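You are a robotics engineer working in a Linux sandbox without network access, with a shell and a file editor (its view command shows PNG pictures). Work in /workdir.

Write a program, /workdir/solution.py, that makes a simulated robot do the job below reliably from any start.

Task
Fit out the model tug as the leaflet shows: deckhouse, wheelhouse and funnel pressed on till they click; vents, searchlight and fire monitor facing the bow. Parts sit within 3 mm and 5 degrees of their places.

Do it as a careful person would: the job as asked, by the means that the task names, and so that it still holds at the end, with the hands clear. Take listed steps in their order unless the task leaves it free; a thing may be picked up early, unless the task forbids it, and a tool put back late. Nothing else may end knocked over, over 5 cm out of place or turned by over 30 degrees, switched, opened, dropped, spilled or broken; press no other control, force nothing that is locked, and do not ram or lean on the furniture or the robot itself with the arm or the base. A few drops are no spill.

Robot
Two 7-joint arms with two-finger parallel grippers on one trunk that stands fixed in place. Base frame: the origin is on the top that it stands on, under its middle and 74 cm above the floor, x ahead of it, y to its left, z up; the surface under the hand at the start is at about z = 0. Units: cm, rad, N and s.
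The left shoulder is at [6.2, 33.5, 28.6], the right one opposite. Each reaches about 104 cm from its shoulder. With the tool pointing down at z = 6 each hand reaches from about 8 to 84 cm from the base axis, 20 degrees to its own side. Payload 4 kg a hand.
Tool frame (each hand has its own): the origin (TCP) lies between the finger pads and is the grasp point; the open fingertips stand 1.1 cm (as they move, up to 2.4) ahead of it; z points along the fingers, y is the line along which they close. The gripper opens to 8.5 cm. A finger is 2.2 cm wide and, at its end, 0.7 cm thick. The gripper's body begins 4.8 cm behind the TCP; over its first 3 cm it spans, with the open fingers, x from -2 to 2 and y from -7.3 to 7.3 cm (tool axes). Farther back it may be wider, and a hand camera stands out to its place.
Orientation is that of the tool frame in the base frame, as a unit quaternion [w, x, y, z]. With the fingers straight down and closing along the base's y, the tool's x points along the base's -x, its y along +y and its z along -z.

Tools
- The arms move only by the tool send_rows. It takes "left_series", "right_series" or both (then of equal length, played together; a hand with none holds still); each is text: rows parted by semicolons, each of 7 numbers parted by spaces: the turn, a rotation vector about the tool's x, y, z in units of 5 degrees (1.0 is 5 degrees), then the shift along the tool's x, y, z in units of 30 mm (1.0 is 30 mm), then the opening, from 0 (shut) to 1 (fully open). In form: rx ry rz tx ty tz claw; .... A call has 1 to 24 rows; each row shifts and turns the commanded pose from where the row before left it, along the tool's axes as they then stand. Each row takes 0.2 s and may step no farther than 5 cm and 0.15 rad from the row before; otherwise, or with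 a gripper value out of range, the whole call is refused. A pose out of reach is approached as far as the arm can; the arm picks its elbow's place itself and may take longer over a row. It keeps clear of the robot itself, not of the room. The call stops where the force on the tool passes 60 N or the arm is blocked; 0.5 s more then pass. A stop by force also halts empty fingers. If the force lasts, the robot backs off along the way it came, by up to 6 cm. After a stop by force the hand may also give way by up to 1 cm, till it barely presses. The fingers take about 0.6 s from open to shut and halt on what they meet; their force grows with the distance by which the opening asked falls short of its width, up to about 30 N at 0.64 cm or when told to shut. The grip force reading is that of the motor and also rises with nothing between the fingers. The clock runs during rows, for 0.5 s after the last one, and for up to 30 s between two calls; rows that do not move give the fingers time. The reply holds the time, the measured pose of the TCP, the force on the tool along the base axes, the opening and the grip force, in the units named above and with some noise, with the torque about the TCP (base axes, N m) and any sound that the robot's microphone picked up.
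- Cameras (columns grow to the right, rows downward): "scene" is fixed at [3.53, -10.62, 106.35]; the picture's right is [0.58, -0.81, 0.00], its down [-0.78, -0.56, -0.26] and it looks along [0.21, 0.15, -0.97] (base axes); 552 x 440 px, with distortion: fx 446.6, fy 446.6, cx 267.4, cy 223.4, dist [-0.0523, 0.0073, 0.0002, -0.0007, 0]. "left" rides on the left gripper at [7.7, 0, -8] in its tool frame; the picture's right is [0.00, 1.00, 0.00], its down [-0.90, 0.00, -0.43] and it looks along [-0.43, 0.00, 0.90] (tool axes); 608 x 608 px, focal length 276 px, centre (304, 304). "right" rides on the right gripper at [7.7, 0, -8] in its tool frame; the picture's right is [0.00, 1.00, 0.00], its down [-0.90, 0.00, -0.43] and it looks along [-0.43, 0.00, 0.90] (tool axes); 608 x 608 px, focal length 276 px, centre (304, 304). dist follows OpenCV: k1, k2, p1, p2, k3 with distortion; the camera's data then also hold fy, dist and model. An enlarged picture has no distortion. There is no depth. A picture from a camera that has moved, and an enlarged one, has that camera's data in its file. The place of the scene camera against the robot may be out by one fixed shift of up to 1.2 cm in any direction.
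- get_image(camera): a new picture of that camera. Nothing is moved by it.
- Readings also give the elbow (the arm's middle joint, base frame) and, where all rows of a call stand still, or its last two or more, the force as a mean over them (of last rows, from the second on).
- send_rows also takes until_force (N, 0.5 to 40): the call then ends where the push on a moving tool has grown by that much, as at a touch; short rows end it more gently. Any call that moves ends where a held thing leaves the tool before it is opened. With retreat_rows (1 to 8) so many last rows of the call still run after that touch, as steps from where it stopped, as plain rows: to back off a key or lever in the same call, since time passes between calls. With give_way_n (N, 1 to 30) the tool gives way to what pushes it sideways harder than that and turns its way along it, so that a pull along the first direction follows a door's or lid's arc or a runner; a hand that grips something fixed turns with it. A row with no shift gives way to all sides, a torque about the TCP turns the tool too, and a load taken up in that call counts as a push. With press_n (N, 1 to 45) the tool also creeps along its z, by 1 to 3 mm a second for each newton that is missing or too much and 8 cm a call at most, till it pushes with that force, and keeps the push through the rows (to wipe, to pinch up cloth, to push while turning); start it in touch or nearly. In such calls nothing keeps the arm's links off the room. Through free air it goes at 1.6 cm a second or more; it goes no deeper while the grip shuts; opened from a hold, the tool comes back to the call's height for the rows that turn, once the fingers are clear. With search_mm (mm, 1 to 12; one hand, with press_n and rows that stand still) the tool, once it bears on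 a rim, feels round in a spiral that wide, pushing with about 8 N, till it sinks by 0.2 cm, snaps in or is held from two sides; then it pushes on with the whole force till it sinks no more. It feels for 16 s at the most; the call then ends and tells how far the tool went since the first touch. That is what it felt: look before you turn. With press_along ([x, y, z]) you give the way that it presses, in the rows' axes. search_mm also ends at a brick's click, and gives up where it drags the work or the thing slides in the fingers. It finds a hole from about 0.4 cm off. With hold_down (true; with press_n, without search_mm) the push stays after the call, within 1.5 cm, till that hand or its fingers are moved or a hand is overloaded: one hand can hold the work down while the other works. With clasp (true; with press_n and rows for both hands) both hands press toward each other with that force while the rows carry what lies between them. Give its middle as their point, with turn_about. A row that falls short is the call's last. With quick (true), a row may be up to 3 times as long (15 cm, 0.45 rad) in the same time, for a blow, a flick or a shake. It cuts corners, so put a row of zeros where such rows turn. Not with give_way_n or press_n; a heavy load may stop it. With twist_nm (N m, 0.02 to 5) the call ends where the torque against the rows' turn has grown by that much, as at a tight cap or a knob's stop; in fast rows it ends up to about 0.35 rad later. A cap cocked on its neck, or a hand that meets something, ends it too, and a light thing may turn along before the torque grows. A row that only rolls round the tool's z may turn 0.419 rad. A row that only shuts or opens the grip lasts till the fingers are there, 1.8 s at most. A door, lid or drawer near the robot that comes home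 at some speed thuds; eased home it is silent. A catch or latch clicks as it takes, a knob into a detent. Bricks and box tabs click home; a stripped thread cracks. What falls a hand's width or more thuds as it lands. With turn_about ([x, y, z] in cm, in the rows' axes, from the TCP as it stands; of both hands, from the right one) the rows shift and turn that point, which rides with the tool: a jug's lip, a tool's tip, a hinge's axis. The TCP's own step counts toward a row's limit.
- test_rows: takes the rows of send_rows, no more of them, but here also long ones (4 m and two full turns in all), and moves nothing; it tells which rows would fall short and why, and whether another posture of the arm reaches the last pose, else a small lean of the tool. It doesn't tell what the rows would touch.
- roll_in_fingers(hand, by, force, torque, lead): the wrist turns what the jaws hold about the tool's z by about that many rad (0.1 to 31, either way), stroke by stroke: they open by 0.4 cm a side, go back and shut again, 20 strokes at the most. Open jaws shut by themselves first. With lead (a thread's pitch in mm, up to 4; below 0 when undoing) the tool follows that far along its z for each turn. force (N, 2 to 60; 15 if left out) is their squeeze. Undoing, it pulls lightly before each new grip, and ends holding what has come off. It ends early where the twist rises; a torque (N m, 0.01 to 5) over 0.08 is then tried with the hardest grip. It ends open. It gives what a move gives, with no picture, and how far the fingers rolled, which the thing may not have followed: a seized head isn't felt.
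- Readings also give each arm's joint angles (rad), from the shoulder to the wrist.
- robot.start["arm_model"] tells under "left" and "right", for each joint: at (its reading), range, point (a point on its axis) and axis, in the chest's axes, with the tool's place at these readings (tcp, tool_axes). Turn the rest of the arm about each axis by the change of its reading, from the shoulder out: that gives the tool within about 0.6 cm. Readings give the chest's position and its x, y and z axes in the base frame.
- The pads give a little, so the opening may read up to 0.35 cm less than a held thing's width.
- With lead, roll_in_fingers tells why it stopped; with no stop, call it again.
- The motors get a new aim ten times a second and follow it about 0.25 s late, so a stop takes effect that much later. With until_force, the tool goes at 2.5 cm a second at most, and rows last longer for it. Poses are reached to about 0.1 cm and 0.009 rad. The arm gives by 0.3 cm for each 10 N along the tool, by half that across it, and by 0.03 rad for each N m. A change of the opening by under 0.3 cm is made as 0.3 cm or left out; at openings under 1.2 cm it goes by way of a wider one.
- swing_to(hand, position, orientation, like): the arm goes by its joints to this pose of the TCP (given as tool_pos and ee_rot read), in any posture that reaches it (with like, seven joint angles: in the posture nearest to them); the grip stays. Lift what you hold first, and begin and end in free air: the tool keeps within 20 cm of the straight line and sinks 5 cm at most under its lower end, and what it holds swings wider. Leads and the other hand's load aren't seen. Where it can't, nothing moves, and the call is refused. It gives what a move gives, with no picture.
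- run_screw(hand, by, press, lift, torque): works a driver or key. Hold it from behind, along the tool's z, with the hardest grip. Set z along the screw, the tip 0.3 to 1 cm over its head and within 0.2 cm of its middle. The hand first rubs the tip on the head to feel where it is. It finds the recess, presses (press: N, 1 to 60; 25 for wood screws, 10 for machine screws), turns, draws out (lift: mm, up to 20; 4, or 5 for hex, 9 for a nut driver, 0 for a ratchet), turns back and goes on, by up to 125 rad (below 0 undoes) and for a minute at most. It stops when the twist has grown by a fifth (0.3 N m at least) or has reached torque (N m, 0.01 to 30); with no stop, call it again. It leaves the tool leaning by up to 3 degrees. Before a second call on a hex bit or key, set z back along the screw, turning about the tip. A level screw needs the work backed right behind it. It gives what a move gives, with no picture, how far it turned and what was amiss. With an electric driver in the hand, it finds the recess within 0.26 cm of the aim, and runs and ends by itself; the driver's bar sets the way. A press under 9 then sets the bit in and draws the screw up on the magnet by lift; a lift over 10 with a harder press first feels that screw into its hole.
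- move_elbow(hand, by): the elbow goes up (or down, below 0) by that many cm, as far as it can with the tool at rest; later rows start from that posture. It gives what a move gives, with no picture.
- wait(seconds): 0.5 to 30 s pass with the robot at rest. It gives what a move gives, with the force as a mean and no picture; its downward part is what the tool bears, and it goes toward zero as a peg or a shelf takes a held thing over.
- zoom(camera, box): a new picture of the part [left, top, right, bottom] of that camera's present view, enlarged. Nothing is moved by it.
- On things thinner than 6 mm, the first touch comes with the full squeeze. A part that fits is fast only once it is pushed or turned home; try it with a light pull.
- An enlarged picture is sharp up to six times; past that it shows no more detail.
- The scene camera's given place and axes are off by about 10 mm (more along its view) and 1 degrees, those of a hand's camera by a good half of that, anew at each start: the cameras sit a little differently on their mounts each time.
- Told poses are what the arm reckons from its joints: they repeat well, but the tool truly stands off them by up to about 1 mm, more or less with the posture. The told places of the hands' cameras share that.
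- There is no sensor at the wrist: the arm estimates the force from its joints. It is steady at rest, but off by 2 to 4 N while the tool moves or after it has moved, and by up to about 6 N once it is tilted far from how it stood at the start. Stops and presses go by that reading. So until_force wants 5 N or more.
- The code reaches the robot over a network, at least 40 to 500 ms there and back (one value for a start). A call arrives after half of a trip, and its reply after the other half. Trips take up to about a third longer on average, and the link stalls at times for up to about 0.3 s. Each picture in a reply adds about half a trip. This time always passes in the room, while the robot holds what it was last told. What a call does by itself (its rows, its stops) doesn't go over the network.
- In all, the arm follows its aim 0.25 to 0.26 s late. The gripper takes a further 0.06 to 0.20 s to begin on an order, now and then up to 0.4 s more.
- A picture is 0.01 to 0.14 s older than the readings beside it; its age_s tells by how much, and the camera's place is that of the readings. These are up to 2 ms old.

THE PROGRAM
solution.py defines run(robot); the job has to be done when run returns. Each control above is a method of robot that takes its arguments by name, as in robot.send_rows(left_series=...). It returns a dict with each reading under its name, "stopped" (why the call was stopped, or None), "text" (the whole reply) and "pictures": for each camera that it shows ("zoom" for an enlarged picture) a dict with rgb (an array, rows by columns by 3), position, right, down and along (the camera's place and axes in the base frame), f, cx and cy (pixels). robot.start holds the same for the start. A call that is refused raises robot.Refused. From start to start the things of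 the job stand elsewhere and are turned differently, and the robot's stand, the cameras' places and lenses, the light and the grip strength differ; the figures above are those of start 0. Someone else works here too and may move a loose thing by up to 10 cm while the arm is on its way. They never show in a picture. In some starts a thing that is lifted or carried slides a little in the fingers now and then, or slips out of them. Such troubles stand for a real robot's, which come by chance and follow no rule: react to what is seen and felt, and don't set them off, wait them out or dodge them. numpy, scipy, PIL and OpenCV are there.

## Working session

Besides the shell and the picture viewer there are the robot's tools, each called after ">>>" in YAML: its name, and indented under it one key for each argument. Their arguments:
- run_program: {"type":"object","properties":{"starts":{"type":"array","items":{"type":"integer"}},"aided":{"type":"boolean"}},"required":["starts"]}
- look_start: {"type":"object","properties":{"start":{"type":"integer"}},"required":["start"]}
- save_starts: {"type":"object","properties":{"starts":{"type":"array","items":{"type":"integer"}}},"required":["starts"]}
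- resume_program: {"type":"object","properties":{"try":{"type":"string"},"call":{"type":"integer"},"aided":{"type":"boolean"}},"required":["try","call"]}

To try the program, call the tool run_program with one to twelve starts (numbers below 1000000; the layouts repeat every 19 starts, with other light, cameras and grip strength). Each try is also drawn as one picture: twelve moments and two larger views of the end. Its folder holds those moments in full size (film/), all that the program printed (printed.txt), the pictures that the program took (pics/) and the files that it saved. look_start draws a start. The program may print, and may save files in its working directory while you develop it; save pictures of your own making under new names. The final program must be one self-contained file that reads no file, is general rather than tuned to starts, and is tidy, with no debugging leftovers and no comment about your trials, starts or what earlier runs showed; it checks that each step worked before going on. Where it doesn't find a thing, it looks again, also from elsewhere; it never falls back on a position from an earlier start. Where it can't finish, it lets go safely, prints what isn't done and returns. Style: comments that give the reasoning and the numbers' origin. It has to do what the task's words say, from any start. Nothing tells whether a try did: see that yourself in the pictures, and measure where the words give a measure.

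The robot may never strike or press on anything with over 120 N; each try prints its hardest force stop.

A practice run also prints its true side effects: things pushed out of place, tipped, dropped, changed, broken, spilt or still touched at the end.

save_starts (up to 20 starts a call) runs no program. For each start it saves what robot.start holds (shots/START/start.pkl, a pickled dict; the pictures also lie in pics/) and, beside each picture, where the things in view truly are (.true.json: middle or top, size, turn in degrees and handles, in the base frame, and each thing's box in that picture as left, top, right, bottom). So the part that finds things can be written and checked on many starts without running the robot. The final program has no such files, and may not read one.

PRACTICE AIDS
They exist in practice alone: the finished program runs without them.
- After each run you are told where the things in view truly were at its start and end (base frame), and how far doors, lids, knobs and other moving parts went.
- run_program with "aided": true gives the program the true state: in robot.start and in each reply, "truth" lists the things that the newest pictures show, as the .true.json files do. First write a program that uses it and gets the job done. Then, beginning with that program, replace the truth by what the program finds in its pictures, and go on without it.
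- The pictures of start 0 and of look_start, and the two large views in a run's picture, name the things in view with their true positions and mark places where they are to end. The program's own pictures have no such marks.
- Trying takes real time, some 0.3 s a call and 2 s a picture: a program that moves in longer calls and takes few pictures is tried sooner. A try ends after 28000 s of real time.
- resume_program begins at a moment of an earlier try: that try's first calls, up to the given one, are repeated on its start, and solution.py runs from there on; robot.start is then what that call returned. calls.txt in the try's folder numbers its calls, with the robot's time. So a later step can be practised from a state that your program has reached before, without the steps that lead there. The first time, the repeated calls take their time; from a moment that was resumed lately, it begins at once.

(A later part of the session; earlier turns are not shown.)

```bash
cd /workdir/dev && cat src/50_arm.py src/55_kit.py
```

```text
# ---------------------------------------------------------------- arms

class Setback(Exception):
    """A step did not work."""


def wrapped(angles):
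    return (angles + np.pi) % (2 * np.pi) - np.pi


def between(first, second, share):
    pose = turn(share * turn_between(first, second)) @ first
    pose[:3, 3] = first[:3, 3] + share * (second[:3, 3] - first[:3, 3])
    return pose


def steps_along(poses, length, swing):
    """The poses after the first, with more between them so that no step is longer or turns more than given."""
    steps = []
    for first, second in zip(poses, poses[1:]):
        count = max(norm(second[:3, 3] - first[:3, 3]) / length, norm(turn_between(first, second)) / swing, 1)
        steps += [between(first, second, share) for share in np.linspace(0, 1, int(np.ceil(count)) + 1)[1:]]
    return steps


def thinned(route):
    """At most nine poses of a route, with its first and last stretch: for asking the robot about it."""
    return [route[i] for i in np.unique(np.linspace(0, len(route) - 2, 8).round().astype(int))] + route[-1:]


def stitched(tiles):
    """One picture from overlapping enlargements of one view. Each has its own exposure."""
    centres = np.array([(tile["cx"], tile["cy"]) for tile in tiles])
    corners = centres.max(0) - centres
    side = len(tiles[0]["rgb"])
    size = tuple(int(n) + side for n in corners.max(0))
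    ramp = np.minimum(np.arange(1, side + 1), np.arange(side, 0, -1)).astype(np.float32)
    total, weights = np.zeros((size[1], size[0], 3), np.float32), np.full((size[1], size[0], 1), 1e-9, np.float32)
    for tile, corner in zip(tiles, corners):
        move = np.column_stack([np.eye(2), corner])
        rgb = cv2.warpAffine(np.asarray(tile["rgb"], np.float32), move, size, borderMode=cv2.BORDER_REPLICATE)
        weight = cv2.warpAffine(np.outer(ramp, ramp), move, size)[..., None]
        shared = (np.minimum(weight, weights) > 1)[..., 0]
        if shared.any():
            rgb *= (total[shared] / weights[shared]).sum(0) / (rgb[shared].sum(0) + 1)
        total += rgb * weight
        weights += weight
    return dict(tiles[0], rgb=total / weights, cx=centres[:, 0].max(), cy=centres[:, 1].max())


class Arm:
    UPPER_ARM, FOREARM, HAND = 42.1, 31.4, 31.0  # between the joints of the robot's arm model

    def __init__(self, robot, side):
        self.robot, self.side = robot, side
        self.sign = 1 if side == "left" else -1
        joints = np.array(robot.start["arm_model"][side]["point"]) + robot.start["chest position"]
        self.shoulder = np.append(joints[0, :2], joints[1, 2])
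        self.lens = robot.start["pictures"][side]
        self.mount_error = np.eye(4)
        self.biases = []  # by which the told places of the camera disagreed with those of the tool
        # The camera's colour cast is that of the light, nearly grey pixels: mostly the table.
        pixels = np.asarray(self.lens["rgb"], np.float32)[::4, ::4].reshape(-1, 3) + 1
        pixels = pixels[pixels.mean(1) >= np.median(pixels.mean(1))]
        pixels /= pixels.mean(1, keepdims=True)
        self.white = np.median(pixels[np.ptp(pixels, axis=1) <= max(0.22, np.ptp(pixels, axis=1).min())], axis=0)
        self.clicks = 0
        self.read(robot.start)
        self.opening = min(self.width, FULLY_OPEN)

    def read(self, reply):
        self.reply = reply
        self.pose = shift(reply[self.side + "_tool_pos"])
        self.pose[:3, :3] = Rotation.from_quat(np.roll(reply[self.side + "_ee_rot"], -1)).as_matrix()
        self.width = reply[self.side + "_grip_width"]
        self.clicks += "snap" in reply["text"].partition("heard:")[2].split("\n")[0]

    def wrist(self, pose):
        return pose[:3, 3] - self.HAND * pose[:3, 2] - self.shoulder

    def posture(self, pose):
        """The joint angles for a pose, with the elbow straight above the line from shoulder to wrist."""
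        x, y, z = self.wrist(pose)
        upper, fore = self.UPPER_ARM, self.FOREARM
        elbow = np.arccos(np.clip((x * x + y * y + z * z - upper ** 2 - fore ** 2) / (2 * upper * fore), -1, 1))
        lean = np.arctan2(np.hypot(x, y), z) - np.arctan2(fore * np.sin(elbow), upper + fore * np.cos(elbow))
        heading = np.arctan2(y, x)
        hand = turn(-Y * (lean + elbow)) @ turn(-Z * heading) @ pose
        way = np.arctan2(hand[1, 2], hand[0, 2])
        twist = wrapped(2 * way) / 2  # the wrist bends to both sides
        bend = np.arccos(np.clip(hand[2, 2], -1, 1)) * np.cos(way - twist)
        roll = np.arctan2(hand[0, 1] - hand[1, 0], -hand[0, 0] - hand[1, 1])
        return np.array([-heading, lean, 0, elbow, twist, bend, roll - twist]) * ([self.sign, 1] * 4)[:7]

    def has_room(self, pose):
        """Whether the elbow can bend to this pose, and the wrist stays off the arm's foot, the walls and the shelf."""
        reach = self.wrist(pose)
        x, y, z = reach + self.shoulder
        return (25 < norm(reach) < 71 and norm(reach[:2]) > 24.5 - 0.55 * reach[2]
                and x < BACK_WALL - 7 and y > RIGHT_WALL + 9 and (z < 58 or x < 35.5))

    def strain(self, pose):
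        """A cost for a pose: the last joint near its stop, the wrist bent through straight, or the elbow near the wall."""
        twist, bend, roll = self.posture(pose)[4:]
        joints = 0.05 * abs(roll) + 3 * max(abs(wrapped(roll)) - 2.6, 0) + 0.3 * twist ** 2 + min(max(0.1 - bend, 0) * 4, 1)
        return joints + 0.15 * max(RIGHT_WALL + 16 - (self.wrist(pose) + self.shoulder)[1], 0)

    def series(self, poses):
        """The rows, as the robot takes them, that lead from where the tool is through these poses."""
        rows = []
        for before, pose in zip([self.pose] + poses, poses):
            step = inv(before) @ pose
            row = [*turn_between(np.eye(4), step) / (5 * DEG), *step[:3, 3] / 3, self.opening / FULLY_OPEN]
            rows.append(" ".join(f"{number:.5f}" for number in row))
        return {self.side + "_series": "; ".join(rows)}

    def reaches(self, poses):
        try:
            return "fall short" not in self.robot.test_rows(**self.series(poses))["text"]
        except self.robot.Refused:
            return False

    def go(self, poses, speed=20.0, rest=0, **feeling):
        """Go straight from pose to pose (cm/s) and rest for some rows. Tells whether nothing stopped that."""
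        steps = steps_along([self.pose] + poses, 0.2 * speed, min(0.14, 0.012 * speed))
        steps += ([self.pose] + steps)[-1:] * rest
        for first in range(0, len(steps), 24):
            self.read(self.robot.send_rows(**self.series(steps[first:first + 24]), **feeling))
            if self.reply["stopped"]:
                return False
        return True

    def follow(self, ways, speed):
        """Go along the first of some routes that the joints allow. Tells whether there is one."""
        route = next((route for route in ways if self.reaches(thinned(route))), [])
        for first in range(0, len(route), 4):
            if not self.go(route[first:first + 4], speed, rest=1):
                raise Setback(f"the {self.side} hand was stopped on its way")
            self.raise_elbow()
        return bool(route)

    def distance(self, pose):
        return norm((pose - self.pose)[:3, 3])

    def trim(self, pose, tolerance):
        """Go exactly to a near pose. The arm ignores changes under 0.1 cm, so it comes down onto it by a longer step."""
        for _ in range(4):
            if self.distance(pose) > tolerance or norm(turn_between(self.pose, pose)) > 0.006:
                self.go([shift(0.4 * Z) @ pose, pose], 10, rest=1)

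    def grip(self, opening):
        self.opening = min(opening, FULLY_OPEN)
        self.go([], rest=3)

    def press_down(self, force, rows, **feeling):
        self.go([], rest=rows, press_n=force, press_along=(-self.pose[2, :3]).tolist(), **feeling)

    def raise_elbow(self):
        """Left to itself the elbow wanders sideways, in the end as far as the wall."""
        sideways = unit(np.cross(self.wrist(self.pose), Z))
        if abs((self.reply[self.side + "_elbow"] - self.shoulder) @ sideways) > 4:
            self.read(self.robot.move_elbow(hand=self.side, by=15))

    def swing(self, pose):
        """Go by the joints, into the posture with the elbow up, where it is clear of the room."""
        quaternion = np.roll(Rotation.from_matrix(pose[:3, :3]).as_quat(), 1)
        self.read(self.robot.swing_to(hand=self.side, position=pose[:3, 3].tolist(),
                                      orientation=quaternion.tolist(), like=self.posture(pose).clip(-3, 3).tolist()))

    def look(self, points, detail=0.0):
        """A view of the region round some points: one enlargement, or several for a detail in pixels per cm."""
        seen = apply(inv(self.pose @ MOUNT @ self.mount_error), points)
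        full = len(self.lens["rgb"])
        pixels = np.clip(full / 2 + self.lens["f"] * seen[:, :2] / np.maximum(seen[:, 2:], 1), 0, full)
        low, high = pixels.min(0), pixels.max(0)
        side = min((high - low).max() + 1, full * self.lens["f"] / max(seen[:, 2].mean() * detail, 1))
        side = int(np.clip(side, full / 6 + 1, full))  # sharp up to six times
        counts = np.ceil(np.maximum(high - low - side, 0) / (0.92 * side)).astype(int) + 1
        slack = np.maximum(side - (high - low), 0) / 2
        corners = grid(*map(np.linspace, low - slack, high + slack - side, counts)).clip(0, full - side).astype(int)
        tiles = [self.robot.zoom(camera=self.side, box=[left, top, left + side, top + side])["pictures"]["zoom"]
                 for left, top in corners.tolist()]
        picture = stitched(tiles)
        self.biases.append(picture["position"] - (self.pose @ MOUNT)[:3, 3])
        picture.update(rgb=picture["rgb"] / self.white, position=picture["position"] - np.median(self.biases, axis=0))
        view = View(picture, np.clip(self.width, 0, FULLY_OPEN))
        view.camera = view.told @ self.mount_error
        return view
# ---------------------------------------------------------------- what is where

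# These come on board B, and are looked for on its side first.
ON_THE_RIGHT = ("windlass", "wheelhouse", "roof", "fire monitor", "searchlight", "mast")
UPPER_DECK, TOP_DECK = DECK + 2.4, DECK + 5.8  # the tops of the deckhouse and of the roof


class Thing:
    """shape is what the cameras see of a thing, body what the fingers meet."""

    def __init__(self, name, shape, pose=None):
        self.name, self.shape, self.body, self.pose = name, shape, shape, pose

    @property
    def centre(self):
        return apply(self.pose, self.shape.centre)

    @property
    def top(self):
        return apply(self.pose, self.shape.corners)[:, 2].max()

    def surroundings(self, margin):
        """Points that enclose it, with a margin."""
        return (apply(self.pose, self.shape.corners)[:, None] + margin * directions(12)).reshape(-1, 3)


class Part(Thing):
    """A part of the kit.

    seat is its place in the hull's frame, and ways tells how many turns about the vertical look
    alike there. Each hold names the axis along which the fingers close, the height at which they
    pinch, how far their tips should reach past that, and a cost.
    """

    def __init__(self, name, solids, seat, ways, holds, clicks=False, rolls=False, body=None):
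        super().__init__(name, Shape(solids))
        self.body = Shape(body) if body else self.shape
        self.seats = [shift(seat) @ turn(Z * 2 * np.pi * way / ways) for way in range(ways)]
        self.holds, self.clicks, self.rolls = holds, clicks, rolls
        self.most_lean = (18 if clicks else 34) * DEG  # of the hand that fits it: a hard push is best made straight
        self.side = "right" if name in ON_THE_RIGHT else "left"
        self.aboard = None  # its pose in the hull's frame, once it is fitted
        self.lost_at = None  # where it was last, while its pose is not known
        self.failures = []  # the poses in which the tool took it, in moves that went wrong

    def lose(self, spot):
        self.lost_at, self.pose, self.aboard = spot, None, None


def kit():
    """The parts in the leaflet's order. The seats are those of the pegs that its arrows point at."""
    around = [apply(turn(Z * step * np.pi / 6), X) for step in range(6)]
    return [Part("deckhouse", deckhouse(), (0.4, 0, DECK), 1, [(Y, 1.9, 1.1, 0)], clicks=True),
            Part("windlass", windlass(), (10.1, 0, DECK), 2, [(X, 0.7, 0.5, 0), (Y, 0.7, 0.5, 0.3)]),
            Part("winch", winch(), (-7.9, 0, DECK), 2, [(Y, 0.7, 0.5, 0), (X, 0.7, 0.5, 0.3)], body=winch_body()),
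            Part("lifeboat", lifeboat(), (-11.3, 0, DECK), 2, [(X, 1.6, 0.7, 0), (Y, 1.6, 0.7, 4)]),
            Part("flagstaff", flagstaff(), (-13.9, 0, DECK), 1, [(Y, 1.15, 0.7, 0)], rolls=True),
            Part("port vent", vent(), (-4.5, 1.4, UPPER_DECK), 1, [(X, 2.4, 1.0, 0)], rolls=True),
            Part("starboard vent", vent(), (-4.5, -1.4, UPPER_DECK), 1, [(X, 2.4, 1.0, 0)], rolls=True),
            Part("funnel", funnel(), (-1.6, 0, UPPER_DECK), 12, [(axis, 3.4, 1.4, 0) for axis in around], clicks=True, rolls=True),
            Part("wheelhouse", wheelhouse(), (4.3, 0, UPPER_DECK), 1, [(Y, 1.8, 1.1, 0), (X, 1.8, 0.8, 0.2)], clicks=True),
            Part("roof", roof(), (4.3, 0, UPPER_DECK + 2.4), 1, [(Y, 0.65, 0.45, 0), (X, 0.65, 0.45, 0.2)]),
            Part("fire monitor", monitor(), (4.6, 1.2, TOP_DECK), 1, [(Y, 0.75, 0.5, 0)], rolls=True),
            Part("searchlight", searchlight(), (4.6, -1.2, TOP_DECK), 1, [(X, 1.8, 0.8, 0)], rolls=True),
            Part("mast", mast(), (1.3, 0, UPPER_DECK), 2, [(X, 5.9, 0.9, 0), (Y, 1.4, 0.7, 1)], rolls=True)]


def gap(shape, pose, things, limit=1.0):
    """How far, up to a limit, a shape stays from the table and from some things."""
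    least = min(limit, apply(pose, shape.corners)[:, 2].min())
    for thing in things:
        if least > 0 and norm(thing.centre - apply(pose, shape.centre)) < shape.radius + thing.shape.radius + limit:
            relative = inv(thing.pose) @ pose
            least = min(thing.body.distance(apply(relative, shape.cloud), least).min(),
                        shape.distance(apply(inv(relative), thing.body.cloud), least).min())
    return least


class Bench:
    """All that stands on the table, as far as it has been found."""
    CORNER, SIZE = np.array([-20, -80]), (110, 170)  # of the maps of the table, in cells of 1 cm

    def __init__(self):
        self.hull = Thing("hull", Shape(*hull(), spacing=0.15))
        self.boards = {"left": Thing("left board", Shape(board([(0, 0.2), (6.2, 0.2), (6.6, -6.3)]), spacing=0.25)),
                       "right": Thing("right board", Shape(board([(-6.2, 0), (0, 0), (6.2, 0)]), spacing=0.25))}
        self.label = Shape(label(), spacing=0.5)
        self.leaflet = Thing("leaflet", Shape(*leaflet(), spacing=0.5))
        self.basket = Thing("basket", Shape(*basket(), spacing=0.5))
        self.post, self.feet = Thing("post", post(), np.eye(4)), Thing("feet", feet(), np.eye(4))
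        self.parts = kit()

    def things(self, *apart_from):
        everything = [*self.boards.values(), *self.parts, self.hull, self.leaflet, self.basket, self.post, self.feet]
        return [thing for thing in everything if thing.pose is not None and thing not in apart_from]

    def fitted(self):
        return [part for part in self.parts if part.aboard is not None]

    def loose(self):
        return [part for part in self.parts if part.aboard is None and part.pose is not None]

    def ship_top(self):
        return max(thing.top for thing in [self.hull] + self.fitted())

    def beneath(self, spot):
        """What a part at about this height may lie on besides the table, each with the level of its top."""
        if spot[2] < DECK:
            return [(board, BOARD) for board in self.boards.values() if board.pose is not None]
        tops = {"hull": DECK, "deckhouse": UPPER_DECK, "wheelhouse": UPPER_DECK + 2.4, "roof": TOP_DECK}
        return [(thing, tops[thing.name]) for thing in [self.hull] + self.fitted() if thing.name in tops]

    def move_ship(self, pose):
        self.hull.pose = pose
        for part in self.fitted():
            part.pose = pose @ part.aboard

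    def stage(self, views, *apart_from):
        """Tell views what is known to stand in them. Of the boards, only the labels can be taken for a part."""
        boards = self.boards.values()
        for view in views:
            view.stage([(self.label if thing in boards else thing.shape, thing.pose) for thing in self.things(*apart_from)])

    @classmethod
    def cells(cls, points):
        return tuple(np.clip(np.round(points[:, :2] - cls.CORNER).astype(int), 0, np.array(cls.SIZE) - 1).T)

    def heights(self, *apart_from):
        heights = np.zeros(self.SIZE, np.float32)
        for thing in self.things(*apart_from):
            points = apply(thing.pose, thing.shape.cloud)
            np.maximum.at(heights, self.cells(points), points[:, 2])
        return heights

    def skyline(self, floor, *apart_from):
        """The heights that a travelling hand stays above: a floor, 2 cm from everything, and the walls.

        The arms' feet cannot be climbed over; the robot itself keeps clear of those.
        """
        heights = np.maximum(cv2.dilate(self.heights(self.feet, *apart_from), np.ones((5, 5), np.uint8)) + 2, floor)
        heights[BACK_WALL - self.CORNER[0]:] = heights[:, :RIGHT_WALL - self.CORNER[1]] = 99
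        return heights

    def free_spots(self, arm, part):
        """A few level places within easy reach, as far from other things as may be."""
        heights = self.heights(part)
        room = cv2.distanceTransform((heights < BOARD + 0.8).astype(np.uint8), cv2.DIST_L2, 5).ravel()
        footprint = np.ones((2 * int(min(part.shape.radius, 3) + 1) + 1,) * 2, np.uint8)
        level = (cv2.dilate(heights, footprint) - cv2.erode(heights, footprint) < 0.15).ravel()
        places = np.column_stack([grid(*map(range, self.SIZE)) + self.CORNER, heights.ravel()])
        merit = np.minimum(room, 9) - 0.25 * norm(places - (34, 24 * arm.sign, 0), axis=1)
        merit[~level | (room < part.shape.radius + 1) | (norm((places - arm.shoulder)[:, :2], axis=1) < 25)] = -99
        spots = []
        while len(spots) < 5 and merit.max() > -3:
            spots.append(places[merit.argmax()])
            merit[norm(places - spots[-1], axis=1) < 6] = -99
        return spots
```

```bash
cd /workdir/dev && cat src/70_scout.py src/25_robot.py; cat p1.py p3.py mk.py lg
```

```text
# ---------------------------------------------------------------- getting about and looking

# Where the camera stands (x, y for the left hand) and which way it lies from the fingers while
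# it surveys its half of the table. Four headings let the camera's own errors be told apart.
STATIONS = [(32, 37, 90), (40, 22, 0), (32, 14, -90), (22, 22, -170)]
PARK = (31, 47, 90)
LOOSE = [0.25] * 3 + [6 * DEG] * 3  # the spread of a loose part's pose after the search
WAIST = 1.8  # about the height of a loose part's middle
FROM_AFAR = 0.27  # the share of its outline that makes a part worth a closer look


class ShipMoved(Setback):
    """A step did not work, and the ship may not be where it is thought to be."""


class Scout:
    """Moves the hands over the bench, and keeps what is known of it up to date."""

    def __init__(self, robot):
        self.bench = Bench()
        self.arms = [Arm(robot, "right"), Arm(robot, "left")]
        self.active = None  # the arm that is not parked
        self.calibrated = []  # the arms whose cameras are known

    @staticmethod
    def station(arm, x, y, way, height):
        return upright_tool((x, y * arm.sign, height), way * DEG * arm.sign) @ shift(-MOUNT[0, 3] * X)

    def unfold(self):
        """A shelf hangs over the far side of the table: both wrists come out from under it before they rise."""
        for arm in self.arms:
            arm.go([shift((31 - arm.pose[0, 3], 26 * arm.sign - arm.pose[1, 3], 0)) @ arm.pose])
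        for arm in self.arms:
            arm.swing(self.station(arm, *PARK, 32))

    @staticmethod
    def above(arm, spot):
        """An upright pose as nearly over a spot as the arm has room for, with the camera outward."""
        outward = (spot - arm.shoulder)[:2]
        over = np.clip(arm.shoulder[:2] + unit(outward) * max(norm(outward), 22), (20, RIGHT_WALL + 19), (44, 55))
        return upright_tool((*over, 22), np.arctan2(outward[1], outward[0]))

    def travel(self, arm, end):
        """Take an empty hand over everything to a pose."""
        skyline, hand = self.bench.skyline(EMPTY_FLOOR), gripper(FULLY_OPEN).cloud
        ways = list(routes(arm, arm.pose, end, skyline, hand))
        if not ways:  # a hand that leans towards a wall has to rise and come upright first
            arm.go([upright_tool(self.above(arm, arm.pose[:3, 3])[:3, 3], heading(arm.pose))], 10)
            ways = list(routes(arm, arm.pose, end, skyline, hand))
        if not ways:
            raise Setback(f"the {arm.side} arm finds no way")
        if not arm.follow(ways, 22):
            # The wrist has wound itself up. A swing may sink by 5 cm, so it is made high up.
            arm.go([shift(max(27 - arm.pose[2, 3], 0) * Z) @ arm.pose])
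            arm.swing(shift(max(27 - end[2, 3], 0) * Z) @ end)
            if not arm.follow([[arm.pose, end]], 22):
                raise Setback(f"the {arm.side} arm falls short")

    def use(self, arm):
        """Only one arm is over the table's middle at a time."""
        if self.active not in (arm, None):
            self.travel(self.active, self.station(self.active, *PARK, 32))
        self.active = arm
        return arm

    def arms_for(self, spot):
        """The arms, the nearer one first."""
        return sorted(self.arms, key=lambda arm: norm(arm.shoulder - spot) - 12 * (arm is self.active))

    def survey(self, arm):
        arm.opening, views = FULLY_OPEN, []
        for station in STATIONS:
            self.travel(self.use(arm), self.station(arm, *station, 36))
            views.append(arm.look(box((8, 55), sorted((-16 * arm.sign, 55 * arm.sign)), 0), 16))
        return views

    def overlook(self, spot, *regions):
        """Two views of each region (points and the detail wanted), from above a spot to its left and right."""
        arm = self.use(self.arms_for(spot)[0])
        poses = [self.above(arm, spot) @ shift(aside * Y) for aside in (-8, 8)]
        arm.opening, skyline, views = FULLY_OPEN, self.bench.skyline(EMPTY_FLOOR), []
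        for pose in sorted(poses, key=arm.distance):
            cloud = apply(pose, gripper(FULLY_OPEN).cloud)
            self.travel(arm, shift(np.clip((skyline[Bench.cells(cloud)] - cloud[:, 2]).max(), 0, 4.5) * Z) @ pose)
            views.append([arm.look(*region) for region in regions])
        return list(zip(*views))

    # ------------------------------------------------------------ the big things

    def find_upright(self, thing, views, spot):
        self.bench.stage(views, thing, *self.bench.parts)
        poses = [settle_level(thing.shape, views, pose, 0.5, 2 * DEG, [0.8, 0.5, 0.3])
                 for pose in search_upright(thing.shape, views, np.array(spot))]
        thing.pose = max(poses, key=lambda pose: sum(support(thing.shape, views, pose)[1:3]))

    def circle_ship(self, arm):
        """Three near views of the whole hull."""
        hull, views = self.bench.hull, []
        over = hull.pose[:3, 3] + max(20, self.bench.ship_top() + 4) * Z
        for way in (-140, -20, 100):
            self.travel(arm, upright_tool(over, way * DEG * arm.sign) @ shift(-2.5 * X))
            views.append(arm.look(apply(hull.pose, hull.shape.corners)))
        return views

    def get_bearings(self, arm):
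        """Find how this hand's camera sits, the big things, and the parts on its side."""
        bench, views = self.bench, self.survey(arm)
        board, middle = bench.boards[arm.side], np.array([32, 28 * arm.sign, WAIST])

        # The board's plain outline is caught from afar, though the views disagree by up to 3 cm at first.
        def trial(pose):
            error, (pose,) = calibrate(views, [(board.shape, pose)], np.eye(4), [2.5, 2, 1.5, 1, 0.6, 0.3])
            return support(board.shape, views, pose).outline, error

        guesses = [search_upright(board.shape, [view], middle)[0] for view in views]
        arm.mount_error = trial(max(guesses, key=lambda pose: trial(pose)[0]))[1]
        for thing, spot in ((bench.hull, (28, 0, 0)), (board, middle), (bench.leaflet, (58, 0, 0)), (bench.basket, (42, 58, 0))):
            if (thing.pose is None or thing is bench.hull) and spot[1] * arm.sign >= 0:
                self.find_upright(thing, views, spot)
        near = self.circle_ship(arm)
        bench.stage(views, *bench.things())
        arm.mount_error, (bench.hull.pose, board.pose) = calibrate(
            views + near, [(bench.hull.shape, bench.hull.pose), (board.shape, board.pose)], arm.mount_error,
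            [0.8, 0.5, 0.3, 0.2, 0.15])
        if not all(convincing(support(bench.hull.shape, some, bench.hull.pose), 0.4) for some in (views, near[-1:])):
            raise Setback("the hull is not made out")
        self.calibrated.append(arm)
        self.find_parts(views, middle, 26, [part for part in bench.parts if part.pose is None and part.side == arm.side])

    def see_ship(self, views, spot):
        """Make the ship's pose exact near a spot. Tells whether the views show it about where it was."""
        bench = self.bench
        members = [(bench.hull.shape, np.eye(4))] + [(part.shape, part.aboard) for part in bench.fitted()]
        before, pivot = bench.hull.pose, apply(inv(bench.hull.pose), spot)

        def place(x):
            return [inv(view.camera) @ nudged(before, x, pivot) @ aboard for view in views for _, aboard in members]

        def attempt(swing):
            pose = nudged(before, fit([(shape, view) for view in views for shape, _ in members], place,
                                      [0.2, 0.2, 1e-3, 1e-4, 1e-4, swing], [0.4, 0.25, 0.12, 0.07], 900), pivot)
            evidence = [support(shape, views, pose @ aboard) for shape, aboard in members]
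            weights = [each.shown * shape.radius + 1e-6 for each, (shape, _) in zip(evidence, members)]
            return np.average([each.outline for each in evidence], weights=weights), pose

        # A close view tells the heading less well than the survey did, so that is kept unless the view is against it.
        bench.stage(views)
        kept, swung = attempt(1e-5), attempt(DEG)
        outline, pose = swung if swung[0] > kept[0] + 0.08 else kept
        if outline > 0.4:
            bench.move_ship(pose)
        return outline > 0.4

    def find_ship(self):
        """Find the ship anew. Only views of all of it from several sides tell bow from stern."""
        bench, hull, views = self.bench, self.bench.hull, self.survey(self.active)
        self.find_upright(hull, views, hull.centre)
        bench.move_ship(hull.pose)
        views += self.circle_ship(self.active)
        bench.stage(views)
        bench.move_ship(settle_level(hull.shape, views, hull.pose, 0.3, DEG, [0.5, 0.3, 0.2, 0.15]))

    def visit_ship(self, part):
        """Two views of a fitted part, with the ship's pose made sure."""
        (views,) = self.overlook(part.centre, (part.surroundings(2.5), 0))
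        if not self.see_ship(views, part.centre):
            self.find_ship()
            (views,) = self.overlook(part.centre, (part.surroundings(2.5), 0))
            self.see_ship(views, part.centre)
        return views

    # ------------------------------------------------------------ the parts

    def find_part(self, part, views, spots, outline, masked=False):
        """Look for a part near some spots, with or without what lies beneath masked out."""
        ground = self.bench.beneath(spots[0])
        self.bench.stage(views, part, *(thing for thing, _ in ground if not masked))
        poses = [*search(part.shape, views, spots, ground, 6), *([] if part.pose is None else [part.pose])]
        self.bench.stage(views, part)
        poses = np.array([settle(part.shape, views, pose, LOOSE, [0.3, 0.2, 0.12]) for pose in poses])
        pose, evidence = likeliest(part.shape, views, poses[over_ground(part.shape, poses, ground) > -0.25])
        part.pose = self.at_rest(part, views, pose) if convincing(evidence, outline) else None

    def at_rest(self, part, views, pose):
        """The pose made more exact by knowing that the part lies on something level."""
        centre = apply(pose, part.shape.centre)
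        if angle(pose[:3, 2], Z) < (6 if part.rolls else 2.5) * DEG:
            pose = about(centre, tip_onto(pose[:3, 2], Z)) @ pose
        lowest = apply(pose, part.shape.corners)[:, 2].min()
        level = min([0, *(level for _, level in self.bench.beneath(centre))], key=lambda level: abs(level - lowest))
        if abs(level - lowest) < 0.35:
            pose = shift((level - lowest) * Z) @ pose
        return settle_level(part.shape, views, pose, 0.2, 3 * DEG, [0.2, 0.1])

    def find_parts(self, views, middle, reach, parts):
        """Look for parts all over a region: the conspicuous ones first, so that they mislead no other search."""
        for count, outline, masked in ((7, 0.38, True), (14, FROM_AFAR, False)):
            for part in sorted(parts, key=lambda part: -len(part.shape.skin)):
                if part.pose is None:
                    self.bench.stage(views, *(thing for thing, _ in self.bench.beneath(middle) if not masked))
                    self.find_part(part, views, likely_spots(part.shape, views, middle, reach, count), outline, masked)

    def check_neighbours(self, part, views):
        """Make sure that the things round a part are still in their places."""
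        bench = self.bench
        for thing in [bench.hull, *bench.boards.values(), *(other for other in bench.loose() if other is not part)]:
            bench.stage(views)
            evidence = support(thing.shape, views, settle_level(thing.shape, views, thing.pose, 0.1, DEG, [0.3, 0.2]))
            if evidence.shown < 0.5 or convincing(evidence, FROM_AFAR):
                continue
            if thing is bench.hull:
                self.find_ship()
            elif thing in bench.parts:
                thing.lose(thing.centre)
            else:
                self.find_upright(thing, views, thing.centre)

    def confirm(self, part):
        """Look closely at where a part is thought to be. Tells whether it is there."""
        spot = part.centre
        close, wide = self.overlook(spot, (part.surroundings(3), 0), (spot + box(15, 15, 0), 18))
        self.check_neighbours(part, wide)
        self.find_part(part, close, [spot], 0.45)
        if part.pose is None:
            part.lose(spot if part.lost_at is None else part.lost_at)
            self.find_parts(wide, np.append(spot[:2], WAIST), 13, [part])
            return False
        part.lost_at = None
        return True

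    def hiding_places(self, part):
        """The middles of the regions to search for a part, nearest first to where it was lost or should have been."""
        spot = self.bench.boards[part.side].centre if part.lost_at is None else part.lost_at
        on_deck = apply(self.bench.hull.pose, np.array([(-8, 0, DECK + 1), (8, 0, DECK + 1), (0, 0, UPPER_DECK + 1)]))
        middles = [np.append(spot[:2], WAIST), *on_deck, *grid((20, 42), range(-44, 45, 22), [WAIST])]
        return sorted(middles, key=lambda middle: norm((middle - spot)[:2]))

    def locate(self, part):
        """Make sure of a loose part's pose, and search for it if it is not where it was."""
        def confirmed():  # a look that fails may turn the part up near by, which takes a second one
            return any(part.pose is not None and self.confirm(part) for _ in range(2))

        if confirmed():
            return
        for middle in self.hiding_places(part):
            part.pose = None
            self.find_parts(*self.overlook(middle, (middle + box(17, 17, 0), 25)), middle, 15, [part])
            if confirmed():
                return
        part.pose = None
        raise Setback(f"the {part.name} is nowhere to be seen")
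# ---------------------------------------------------------------- the robot's own shape

# The hand camera in the tool frame, as the robot's description gives it.
MOUNT = frame(Y, unit(np.array([-0.902, 0, -0.431])), unit(np.array([-0.431, 0, 0.902])), (7.7, 0, -8))
DOWN = frame(-X, Y, -Z)
FULLY_OPEN, PAD_HALF_WIDTH, PAD_LENGTH = 8.5, 1.1, 3.8
BACK_WALL, RIGHT_WALL = 67, -59  # x and y that the hands keep within: the room's walls lie just beyond


def fingertip(opening):
    """How far the fingertips stand ahead of the TCP: they swing on 5.7 cm links, from 2.4 to 1.1 cm."""
    return np.sqrt(5.7 ** 2 - (opening / 2 - 0.63) ** 2) - 3.3


@lru_cache(None)
def hand_body():
    """Palm, wrist and camera in the tool frame: from the description, and as the other hand's camera shows them."""
    solids = [np.vstack([box(1.5, 1.8, (-5, -4.8)), box(2.0, 4.4, (-11, -7.5))]), rod((0, 0, -9.8), (0, 0, -35), 4.3, 12),
              box((-6.0, -3.0), 2.1, (-12.5, -8.0)), box((3.5, 9.4), 4.8, (-17.5, -13.2)),
              apply(MOUNT, box(1.6, 1.6, (-3.2, -0.2)))]
    return Shape([(None, points) for points in solids], spacing=0.5)


@lru_cache(None)
def gripper(opening, whole=True):
    """The hand, or its fingers alone."""
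    y, z = opening / 2, fingertip(opening)
    swing = opening / FULLY_OPEN
    knuckle = box(1.45, (y, y + 3.2), (z - 5.9, z - 4.3))
    elbow = box(1.6, (4.0, 6.2 + 1.1 * swing), (-7.3 - 2.1 * swing, -6.0 - 2.1 * swing))
    finger = [box(PAD_HALF_WIDTH, (y, y + 0.7), (z - PAD_LENGTH, z)), box(0.8, (y + 0.6, y + 1.32), (z - 4.4, z - 0.6)),
              np.vstack([knuckle, box(1.4, (y, y + 1.4), (z - 4.3, z - 3.7))]), np.vstack([knuckle, elbow]),
              np.vstack([box(2.0, (y, y + 1.4), (z - 6, z - 5.5)), box(2.0, (0.6, 2.0), (-8.5, -7.5))])]
    body = hand_body().solids if whole else []
    return Shape(both_sides([(None, points) for points in finger]) + [(None, points) for points in body], spacing=0.5)


def post():
    """The scene camera's post between the arms, in the base frame."""
    solids = [rod((-2, 0, 0), (-2, 0, 7), 5.3, 12), box((-12, 6.4), 2.9, (6.5, 11.2)), rod((-2, 0, 10), (-8, 0, 60), 2.3, 12)]
    return Shape([(None, points) for points in solids], spacing=0.5)


def feet():
    """The columns on which the arms stand, in the base frame."""
    return Shape(both_sides([(None, rod((6, 33, 0), (6, 33, 34), 5.5, 12))]), spacing=0.5)
from sv import *
C=pickle.load(open('cal19.pkl','rb')); F=pickle.load(open('furn.pkl','rb'))
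class R: start=pickle.load(open(glob.glob('/workdir/shots/*/start.pkl')[0],'rb'))
Arm.reaches=lambda s,p:True
arms={s:Arm(R,s) for s in ('left','right')}
b=Bench()
def setup(k):
    b.hull.pose=C[k,'left'][1]; b.leaflet.pose=F[k,'left','leaf']; b.basket.pose=F[k,'left','basket']
    for s in arms: b.boards[s].pose=F[k,s,'board']; arms[s].pose=upright_tool((31,25*arms[s].sign,22),0)
    f=pickle.load(open(f'/workdir/data/found{k}.pkl','rb'))
    for p in b.parts:
        i=[i for i,x in enumerate(f) if x[0] in p.name][0]; T=f.pop(i)[2]; p.aboard=None
        c=apply(T,p.shape.centre); Rm=T[:3,:3]
        if angle(T[:3,2],Z)<6*DEG: Rm=(tip_onto(T[:3,2],Z)@T)[:3,:3]
        p.pose=resting(p.shape,Rm[None],c,[0 if apply(T,p.shape.corners)[:,2].min()<.45 else .9])[0]
if __name__=='__main__':
  for k in map(int,sys.argv[1:]):
    setup(k); line=f'{k}: '; t0=time.time()
    for p in b.parts:
        line+=f'{p.name[:5]}'
        for it in range(4):
            arm=arms['left' if p.centre[1]>0 else 'right']; t1=time.time()
            m=plan(b,arm,p); tl=angle(p.pose[:3,2],Z)/DEG
            if tl>5: line+=f'<{tl:.0f}>'
            if m is None: line+=' NONE!!'; break
            ax='xyz'[np.abs(m.grip.tool[:3,1]).argmax()]+'~'*int(np.abs(m.grip.tool[:3,1]).max()<.99)
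            line+=f'({ax}{lean(p.pose@m.grip.tool)/DEG:.0f},{lean(m.target@m.grip.tool)/DEG:.0f}'+{1.5:'',.9:'t',.5:'T'}[m.spare]+(f" d{d:.1f}" if (d:=apply(m.target,p.shape.corners)[:,2].min()%.88)>.05 and d<.87 and not m.final else '')+(f' {time.time()-t1:.0f}s' if time.time()-t1>8 else '')+')'
            p.pose=m.target if m.final else resting(p.shape,m.target[None,:3,:3],apply(m.target,p.shape.centre),[.9*(b.heights(p)[b.cells(m.target[None,:3,3])][0]>.5)])[0]
            if m.final: break
        p.aboard=p.seats[0]; b.move_ship(b.hull.pose); line+=' '
    print(line.replace('0,0)',')'),f'{time.time()-t0:.0f}s',flush=True)
from p1 import *
def stable(p,rng):
    H=ConvexHull(p.shape.corners); c=p.shape.skin.mean(0); d=unit(rng.normal(size=3))
    for _ in range(300):
        t=unit(d+.04*rng.normal(size=(30,3))); t=np.vstack([t,d]); d=t[((p.shape.corners-c)@t.T).max(0).argmin()]
    return -d
rng=np.random.default_rng(int(sys.argv[1])); mode=sys.argv[2]; T0=time.time()
while time.time()-T0<float(sys.argv[3]):
    k=rng.integers(19); setup(k); i=rng.integers(13); p=b.parts[i]
    for q in b.parts[:i]: q.aboard=q.seats[0]
    b.move_ship(b.hull.pose)
    for _ in range(200):
        if mode=='near': loc=np.array([rng.uniform(-16,16),rng.uniform(-9,9),0])
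        elif mode=='deck': loc=np.array([rng.uniform(-13,12),rng.uniform(-2.5,2.5),DECK]); loc[2]+=2.4*(i>0 and abs(loc[0]-.4)<5.5)
        c=apply(b.hull.pose,loc) if mode!='any' else p.centre*(1,1,0)+(loc:=np.append(rng.uniform(-8,8,2),0))
        up=stable(p,rng); Rm=(turn(Z*rng.uniform(0,7))@tip_onto(up,Z))[:3,:3]
        lv=c[2] if mode=='deck' else .9*(.5<b.heights(p)[b.cells(c[None])][0]<1)
        p.pose=resting(p.shape,Rm[None],c,[lv])[0]
        if gap(p.shape,shift(.15*Z)@p.pose,b.things(p))>0.02: break
    else: continue
    line=f'{k} {p.name} {loc.round(1)} {up.round(1)}'; t=time.time()
    for it in range(5):
        for arm in sorted(arms.values(),key=lambda a:norm(a.shoulder-p.centre)):
            if m:=plan(b,arm,p): break
        if m is None: line+=' NONE'; break
        line+=f' ({lean(p.pose@m.grip.tool)/DEG:.0f},{lean(m.target@m.grip.tool)/DEG:.0f})'
        if m.final: break
        p.pose=resting(p.shape,m.target[None,:3,:3],apply(m.target,p.shape.centre),[.9*(b.heights(p)[b.cells(m.target[None,:3,3])][0]>.5)])[0]
    else: line+=' LOOP'
    print(line,f'{time.time()-t:.0f}s',flush=True)
import sys,glob,re
def models():
    return open('/workdir/dev/models_head.txt').read()+'\n\n'+open('/workdir/dev/models.txt').read().replace('~','').strip()+'\n'
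if __name__=='__main__':
    open('/workdir/dev/src/20_models.py','w').write(models())
    parts=[open(f).read().strip() for f in sorted(glob.glob('/workdir/dev/src/*.py'))+sys.argv[1:]]
    open('/workdir/solution.py','w').write('\n\n\n'.join(parts)+'\n')
#!/bin/bash
grep -v "elbow" /workdir/runs/$1/log.txt | sed 's/  */ /g; s/\[ /[/g; s/ \]/]/g; s/stopped in row/row/; s/(left hand)//; s/(right hand)//; s/: the force on the tool changed.*/touch/; s/; the commanded pose.*//; s/-0\. /0 /g; s/-0\.\]/0]/g; s/\b0\. /0 /g' | cut -c1-${2:-175}
```

```bash
cd /workdir/dev && cat p5.py p4.py; cat sv.py; export OMP_NUM_THREADS=1; python3 mk.py x_debug.py; (python3 p1.py 0 1 2 3 4 5 6 7 8 9 > /tmp/p1a.txt 2>&1 & python3 p1.py 10 11 12 13 14 15 16 17 18 > /tmp/p1b.txt 2>&1; wait); cat /tmp/p1a.txt /tmp/p1b.txt
```

```text
import sys; sys.argv=sys.argv[:1]
from p4 import *
import sv
G=plan.__globals__; C=Counter()
def w(name):
    old=G[name]
    def f(*a,**k):
        r=old(*a,**k)
        if name=='routes': r=list(r)
        C[name,sys._getframe(1).f_code.co_name,len(r) if name=='usable' else r is not None and (r==0 or bool(r)) and r is not False]+=1; return r
    G[name]=f
for n in('pickup','tightness','can_do','routes','usable'): w(n)
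setup(12); i=11; p=b.parts[i]
for q in b.parts[:i]: q.aboard=q.seats[0]
b.move_ship(b.hull.pose); arm=arms[p.side]; p.pose=pickle.load(open('/tmp/pose.pkl','rb'))
for it in range(2):
    C.clear(); m=plan(b,arm,p); print(C,p.pose[2,:3],m.target[:3,3]); p.pose=m.target
print(b.free_spots(arm,p),b.parts[12].centre,b.boards['right'].centre,b.hull.centre)
old=G['release']
def rel(m,o):
    r=old(m,o)
    if r is None and not m.final:
        T=m.target@m.grip.tool
        C[round(lean(T)/DEG),tuple(apply(m.grip.tool,fingertip(m.grip.width)*Z).round(1).tolist()),tuple(t.name for t in o if tightness(p,m.grip,m.target,1.6,[t]) is None)[:3]]+=1
    return r
G['release']=rel; C.clear(); plan(b,arm,p); print({k:v for k,v in C.items() if not isinstance(k[0],str)})
from p1 import *
rng=np.random.default_rng(0)
def stable(p,d):
    c=p.shape.skin.mean(0); d=-d
    for _ in range(400):
        t=unit(d+.02*rng.normal(size=(30,3))); t=np.vstack([t,d]); d=t[((p.shape.corners-c)@t.T).max(0).argmin()]
    return -d
for i in map(int,sys.argv[1:]):
  seen=[]
  for up0 in (X,-X,Y,-Z):
    setup(16); p=b.parts[i]; up=stable(p,up0*1.)
    if any(angle(up,u)<.2 for u in seen+[Z]): continue
    seen.append(up)
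    for q in b.parts[:i]: q.aboard=q.seats[0]
    b.move_ship(b.hull.pose); arm=arms[p.side]; c=b.free_spots(arm,p)[0]
    p.pose=resting(p.shape,tip_onto(up,Z)[None,:3,:3],c,[c[2]])[0]
    line=f'{p.name} {up.round(1)}'; t=time.time()
    for it in range(6):
        m=plan(b,arm,p)
        if m is None: line+=' NONE'; break
        line+=f" ({'xyz'[np.abs(m.grip.tool[:3,1]).argmax()]}{lean(p.pose@m.grip.tool)/DEG:.0f},{lean(m.target@m.grip.tool)/DEG:.0f})"
        if m.final: break
        u=stable(p,m.target[2,:3]); line+=f'<{angle(m.target[2,:3],Z)/DEG:.0f}:{angle(u,Z)/DEG:.0f}>'
        p.pose=resting(p.shape,(tip_onto(m.target[:3,:3]@u,Z)@m.target)[None,:3,:3],apply(m.target,p.shape.centre),[.9*(b.heights(p)[b.cells(m.target[None,:3,3])][0]>.5)])[0]
    else: line+=' LOOP'
    print(line,f'{time.time()-t:.0f}s',flush=True)
from tools import *
load()
def data(k): return pickle.load(open(f'/workdir/data/survey{k}.pkl','rb'))
def tr(D,n): return [t for t in D['truth'] if n in t['name']]
def tpose(t): return shift([*t['centre'][:2],0])@turn(Z*t['yaw']*DEG)
def views(D,side,tags,E=np.eye(4)):
    out=[]
    px=np.vstack([s['rgb'][::8,::8].reshape(-1,3) for s in D['S'] if s['side']==side and s['tag']=='survey']).astype('f4'); m=px.mean(1); ok=(m>np.median(m))&(np.ptp(px,axis=1)<.22*m)
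    white=np.median(px[ok]/m[ok,None],0)
    for s in D['S']:
        if s['side']==side and s['tag'] in tags:
            v=View(dict(s,rgb=s['rgb']/white),s['w']); v.camera=v.told@E; out.append(v)
    return out
N=dict(deckhouse='white deckhouse',windlass='windlass',winch='winch',lifeboat='lifeboat',flagstaff='flagstaff',vent='vent',funnel='funnel',wheelhouse='brown wheel',roof='roof',monitor='monitor',searchlight='searchlight',mast='mast')
s,l=hull(); H=Shape(s,l,.15); s,l=leaflet(); LF=Shape(s,l,.6); s,l=basket(); BK=Shape(s,l,.6)
BD={'left':Shape(board([(0,.2),(6.2,.2),(6.6,-6.3)]),spacing=.3),'right':Shape(board([(-6.2,0),(0,0),(6.2,0)]),spacing=.3)}
0: deckh(y) windl<115>(y24,24)<115>(y48,47)<20>(y0,20)(x) winch<104>(y16,46)<42>(y8,34)(y) lifeb<25>(x25,0 9s) flags(y8,8) port (y24,24)(x) starb(y24,24)(x) funne(y~16,16) wheel(x8,8) roof(y) fire (y32,32) searc(x16,16) mast(x)  27s
1: deckh(y) windl(x) winch(y) lifeb(x8,8) flags(y8,8) port (x) starb(x24,24) funne<92>(x~8,8)<92>(x41,52)(x~) wheel(y) roof(y) fire (y) searc(x24,24) mast(x8,8)  13s
2: deckh<9>(y9,0) windl<24>(x18,39)(x) winch(y24,24) lifeb(x8,8) flags(y8,8) port <90>(x~48,42)(x) starb(y~18,18 17s)(x) funne(x~) wheel(y) roof<21>(x13,8) fire (y) searc(x) mast(x)  27s
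3: deckh(y) windl<29>(x24,8) winch(y8,8) lifeb(x) flags(y8,8) port <90>(z24,24T)<90>(x49,42)(x) starb(x) funne(x~) wheel(y) roof<19>(y7,16) fire (y) searc(x) mast(x)  9s
4: deckh(y) windl(x8,8) winch(y16,16t)(y) lifeb(x16,16) flags(y24,24) port (x) starb(y32,32)(x) funne<92>(x~24,24)<92>(x~48,44 d0.3)(x) wheel(x8,8) roof(y) fire (y8,8) searc(x24,24) mast(x)  13s
5: deckh(y) windl(x16,16) winch(y)(y) lifeb(x0,0 10s) flags(y8,8) port (x16,16) starb<86>(y8,8)<86>(y56,30)(x) funne<90>(z)<90>(y~48,42)(x~) wheel(y) roof<18>(x18,0) fire (y) searc(x) mast<93>(y5,5)<93>(y40,53)(x)  23s
6: deckh(y) windl<25>(x11,16) winch(y32,32) lifeb<6>(x9,8) flags(y8,8) port (x) starb(x) funne(x~16,16) wheel(x8,8) roof<17>(x6,16) fire (y) searc(x) mast(x)  6s
7: deckh(y) windl(x8,8) winch(y8,8) lifeb(x16,16) flags(y8,8) port (x) starb(x) funne(x~16,16) wheel(y) roof(y) fire (y) searc<89>(x2,2)<89>(x48,41)(x) mast(x)  6s
8: deckh<8>(y8,0) windl(x) winch<23>(x16,39)(y) lifeb(y32,32) flags(y8,8) port <82>(x~48,34)(x) starb(x) funne(x~16,16) wheel(y) roof<16>(y16,0) fire <91>(x~8,8)<91>(x~48,43 d0.5)(y) searc(x) mast(x)  8s
9: deckh(y) windl(x) winch(y8,8) lifeb(x8,8) flags(y8,8) port (x) starb(x16,16) funne(y) wheel(y) roof(y8,8) fire (y16,16) searc(x) mast(x)  8s
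10: deckh(y) windl(x8,8) winch(y48,48)(y) lifeb(x24,24) flags(x16,16)(y8,8) port (x16,16) starb(x8,8) funne(y) wheel<22>(y22,0) roof(y) fire (y8,8) searc(x24,24) mast(x)  12s
11: deckh(y) windl(x16,16) winch<24>(y~30,48 23s)(y) lifeb(x) flags(y8,8) port (x16,16) starb(x8,8) funne(x~) wheel(y) roof<19>(y19,0) fire (y32,32) searc(x) mast(x)  35s
12: deckh(y) windl(x) winch(y8,8)(y) lifeb<81>(y8,47)<42>(y10,32) flags(y16,16) port (x16,16) starb(x) funne(x16,16) wheel(x8,8) roof(y24,24) fire (y8,8) searc(x24,24) mast(x)  6s
13: deckh(y) windl(x8,8) winch(y)(y) lifeb(x) flags(y32,32) port (x24,24) starb(x) funne(y~) wheel(y) roof(y) fire (y)(y) searc(x) mast(x32,32)  11s
14: deckh(y) windl<24>(x18,16) winch(y8,8) lifeb(x) flags(y8,8) port <58>(x~24,24 9s)<58>(x50,8) starb(x16,16) funne(y) wheel(y) roof(y) fire (y8,8) searc(x) mast(x8,8)  20s
15: deckh(y) windl(x) winch(x)(y) lifeb<80>(y48,32) flags(y16,16) port (x) starb(x) funne(y~8,8) wheel(y) roof(y) fire (y)(y) searc(x8,8) mast(x)  6s
16: deckh<8>(y8,0) windl(x8,8) winch(y24,24) lifeb(x8,8) flags(y8,8) port (x) starb(x) funne(y~) wheel(x) roof(y) fire (y)(y) searc(x) mast(x8,8)  11s
17: deckh(y) windl<28>(x23,24) winch(y16,16) lifeb(y24,24t) flags(y8,8) port (x) starb(x24,24) funne(x) wheel(y) roof(y) fire (y32,32) searc(y16,16)(x) mast(x)  4s
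18: deckh<7>(y7,0) windl(x) winch<18>(x42,52)(y) lifeb<80>(y24,24)<80>(y32,38)<10>(x1) flags(y24,24) port <90>(x11,11)<90>(x49,42)(x) starb(x) funne<89>(x32,57t d0.5)(y~) wheel<21>(y29,16) roof(y) fire (y) searc(x) mast<93>(z32,32)<93>(y56,37)(x)  19s
```

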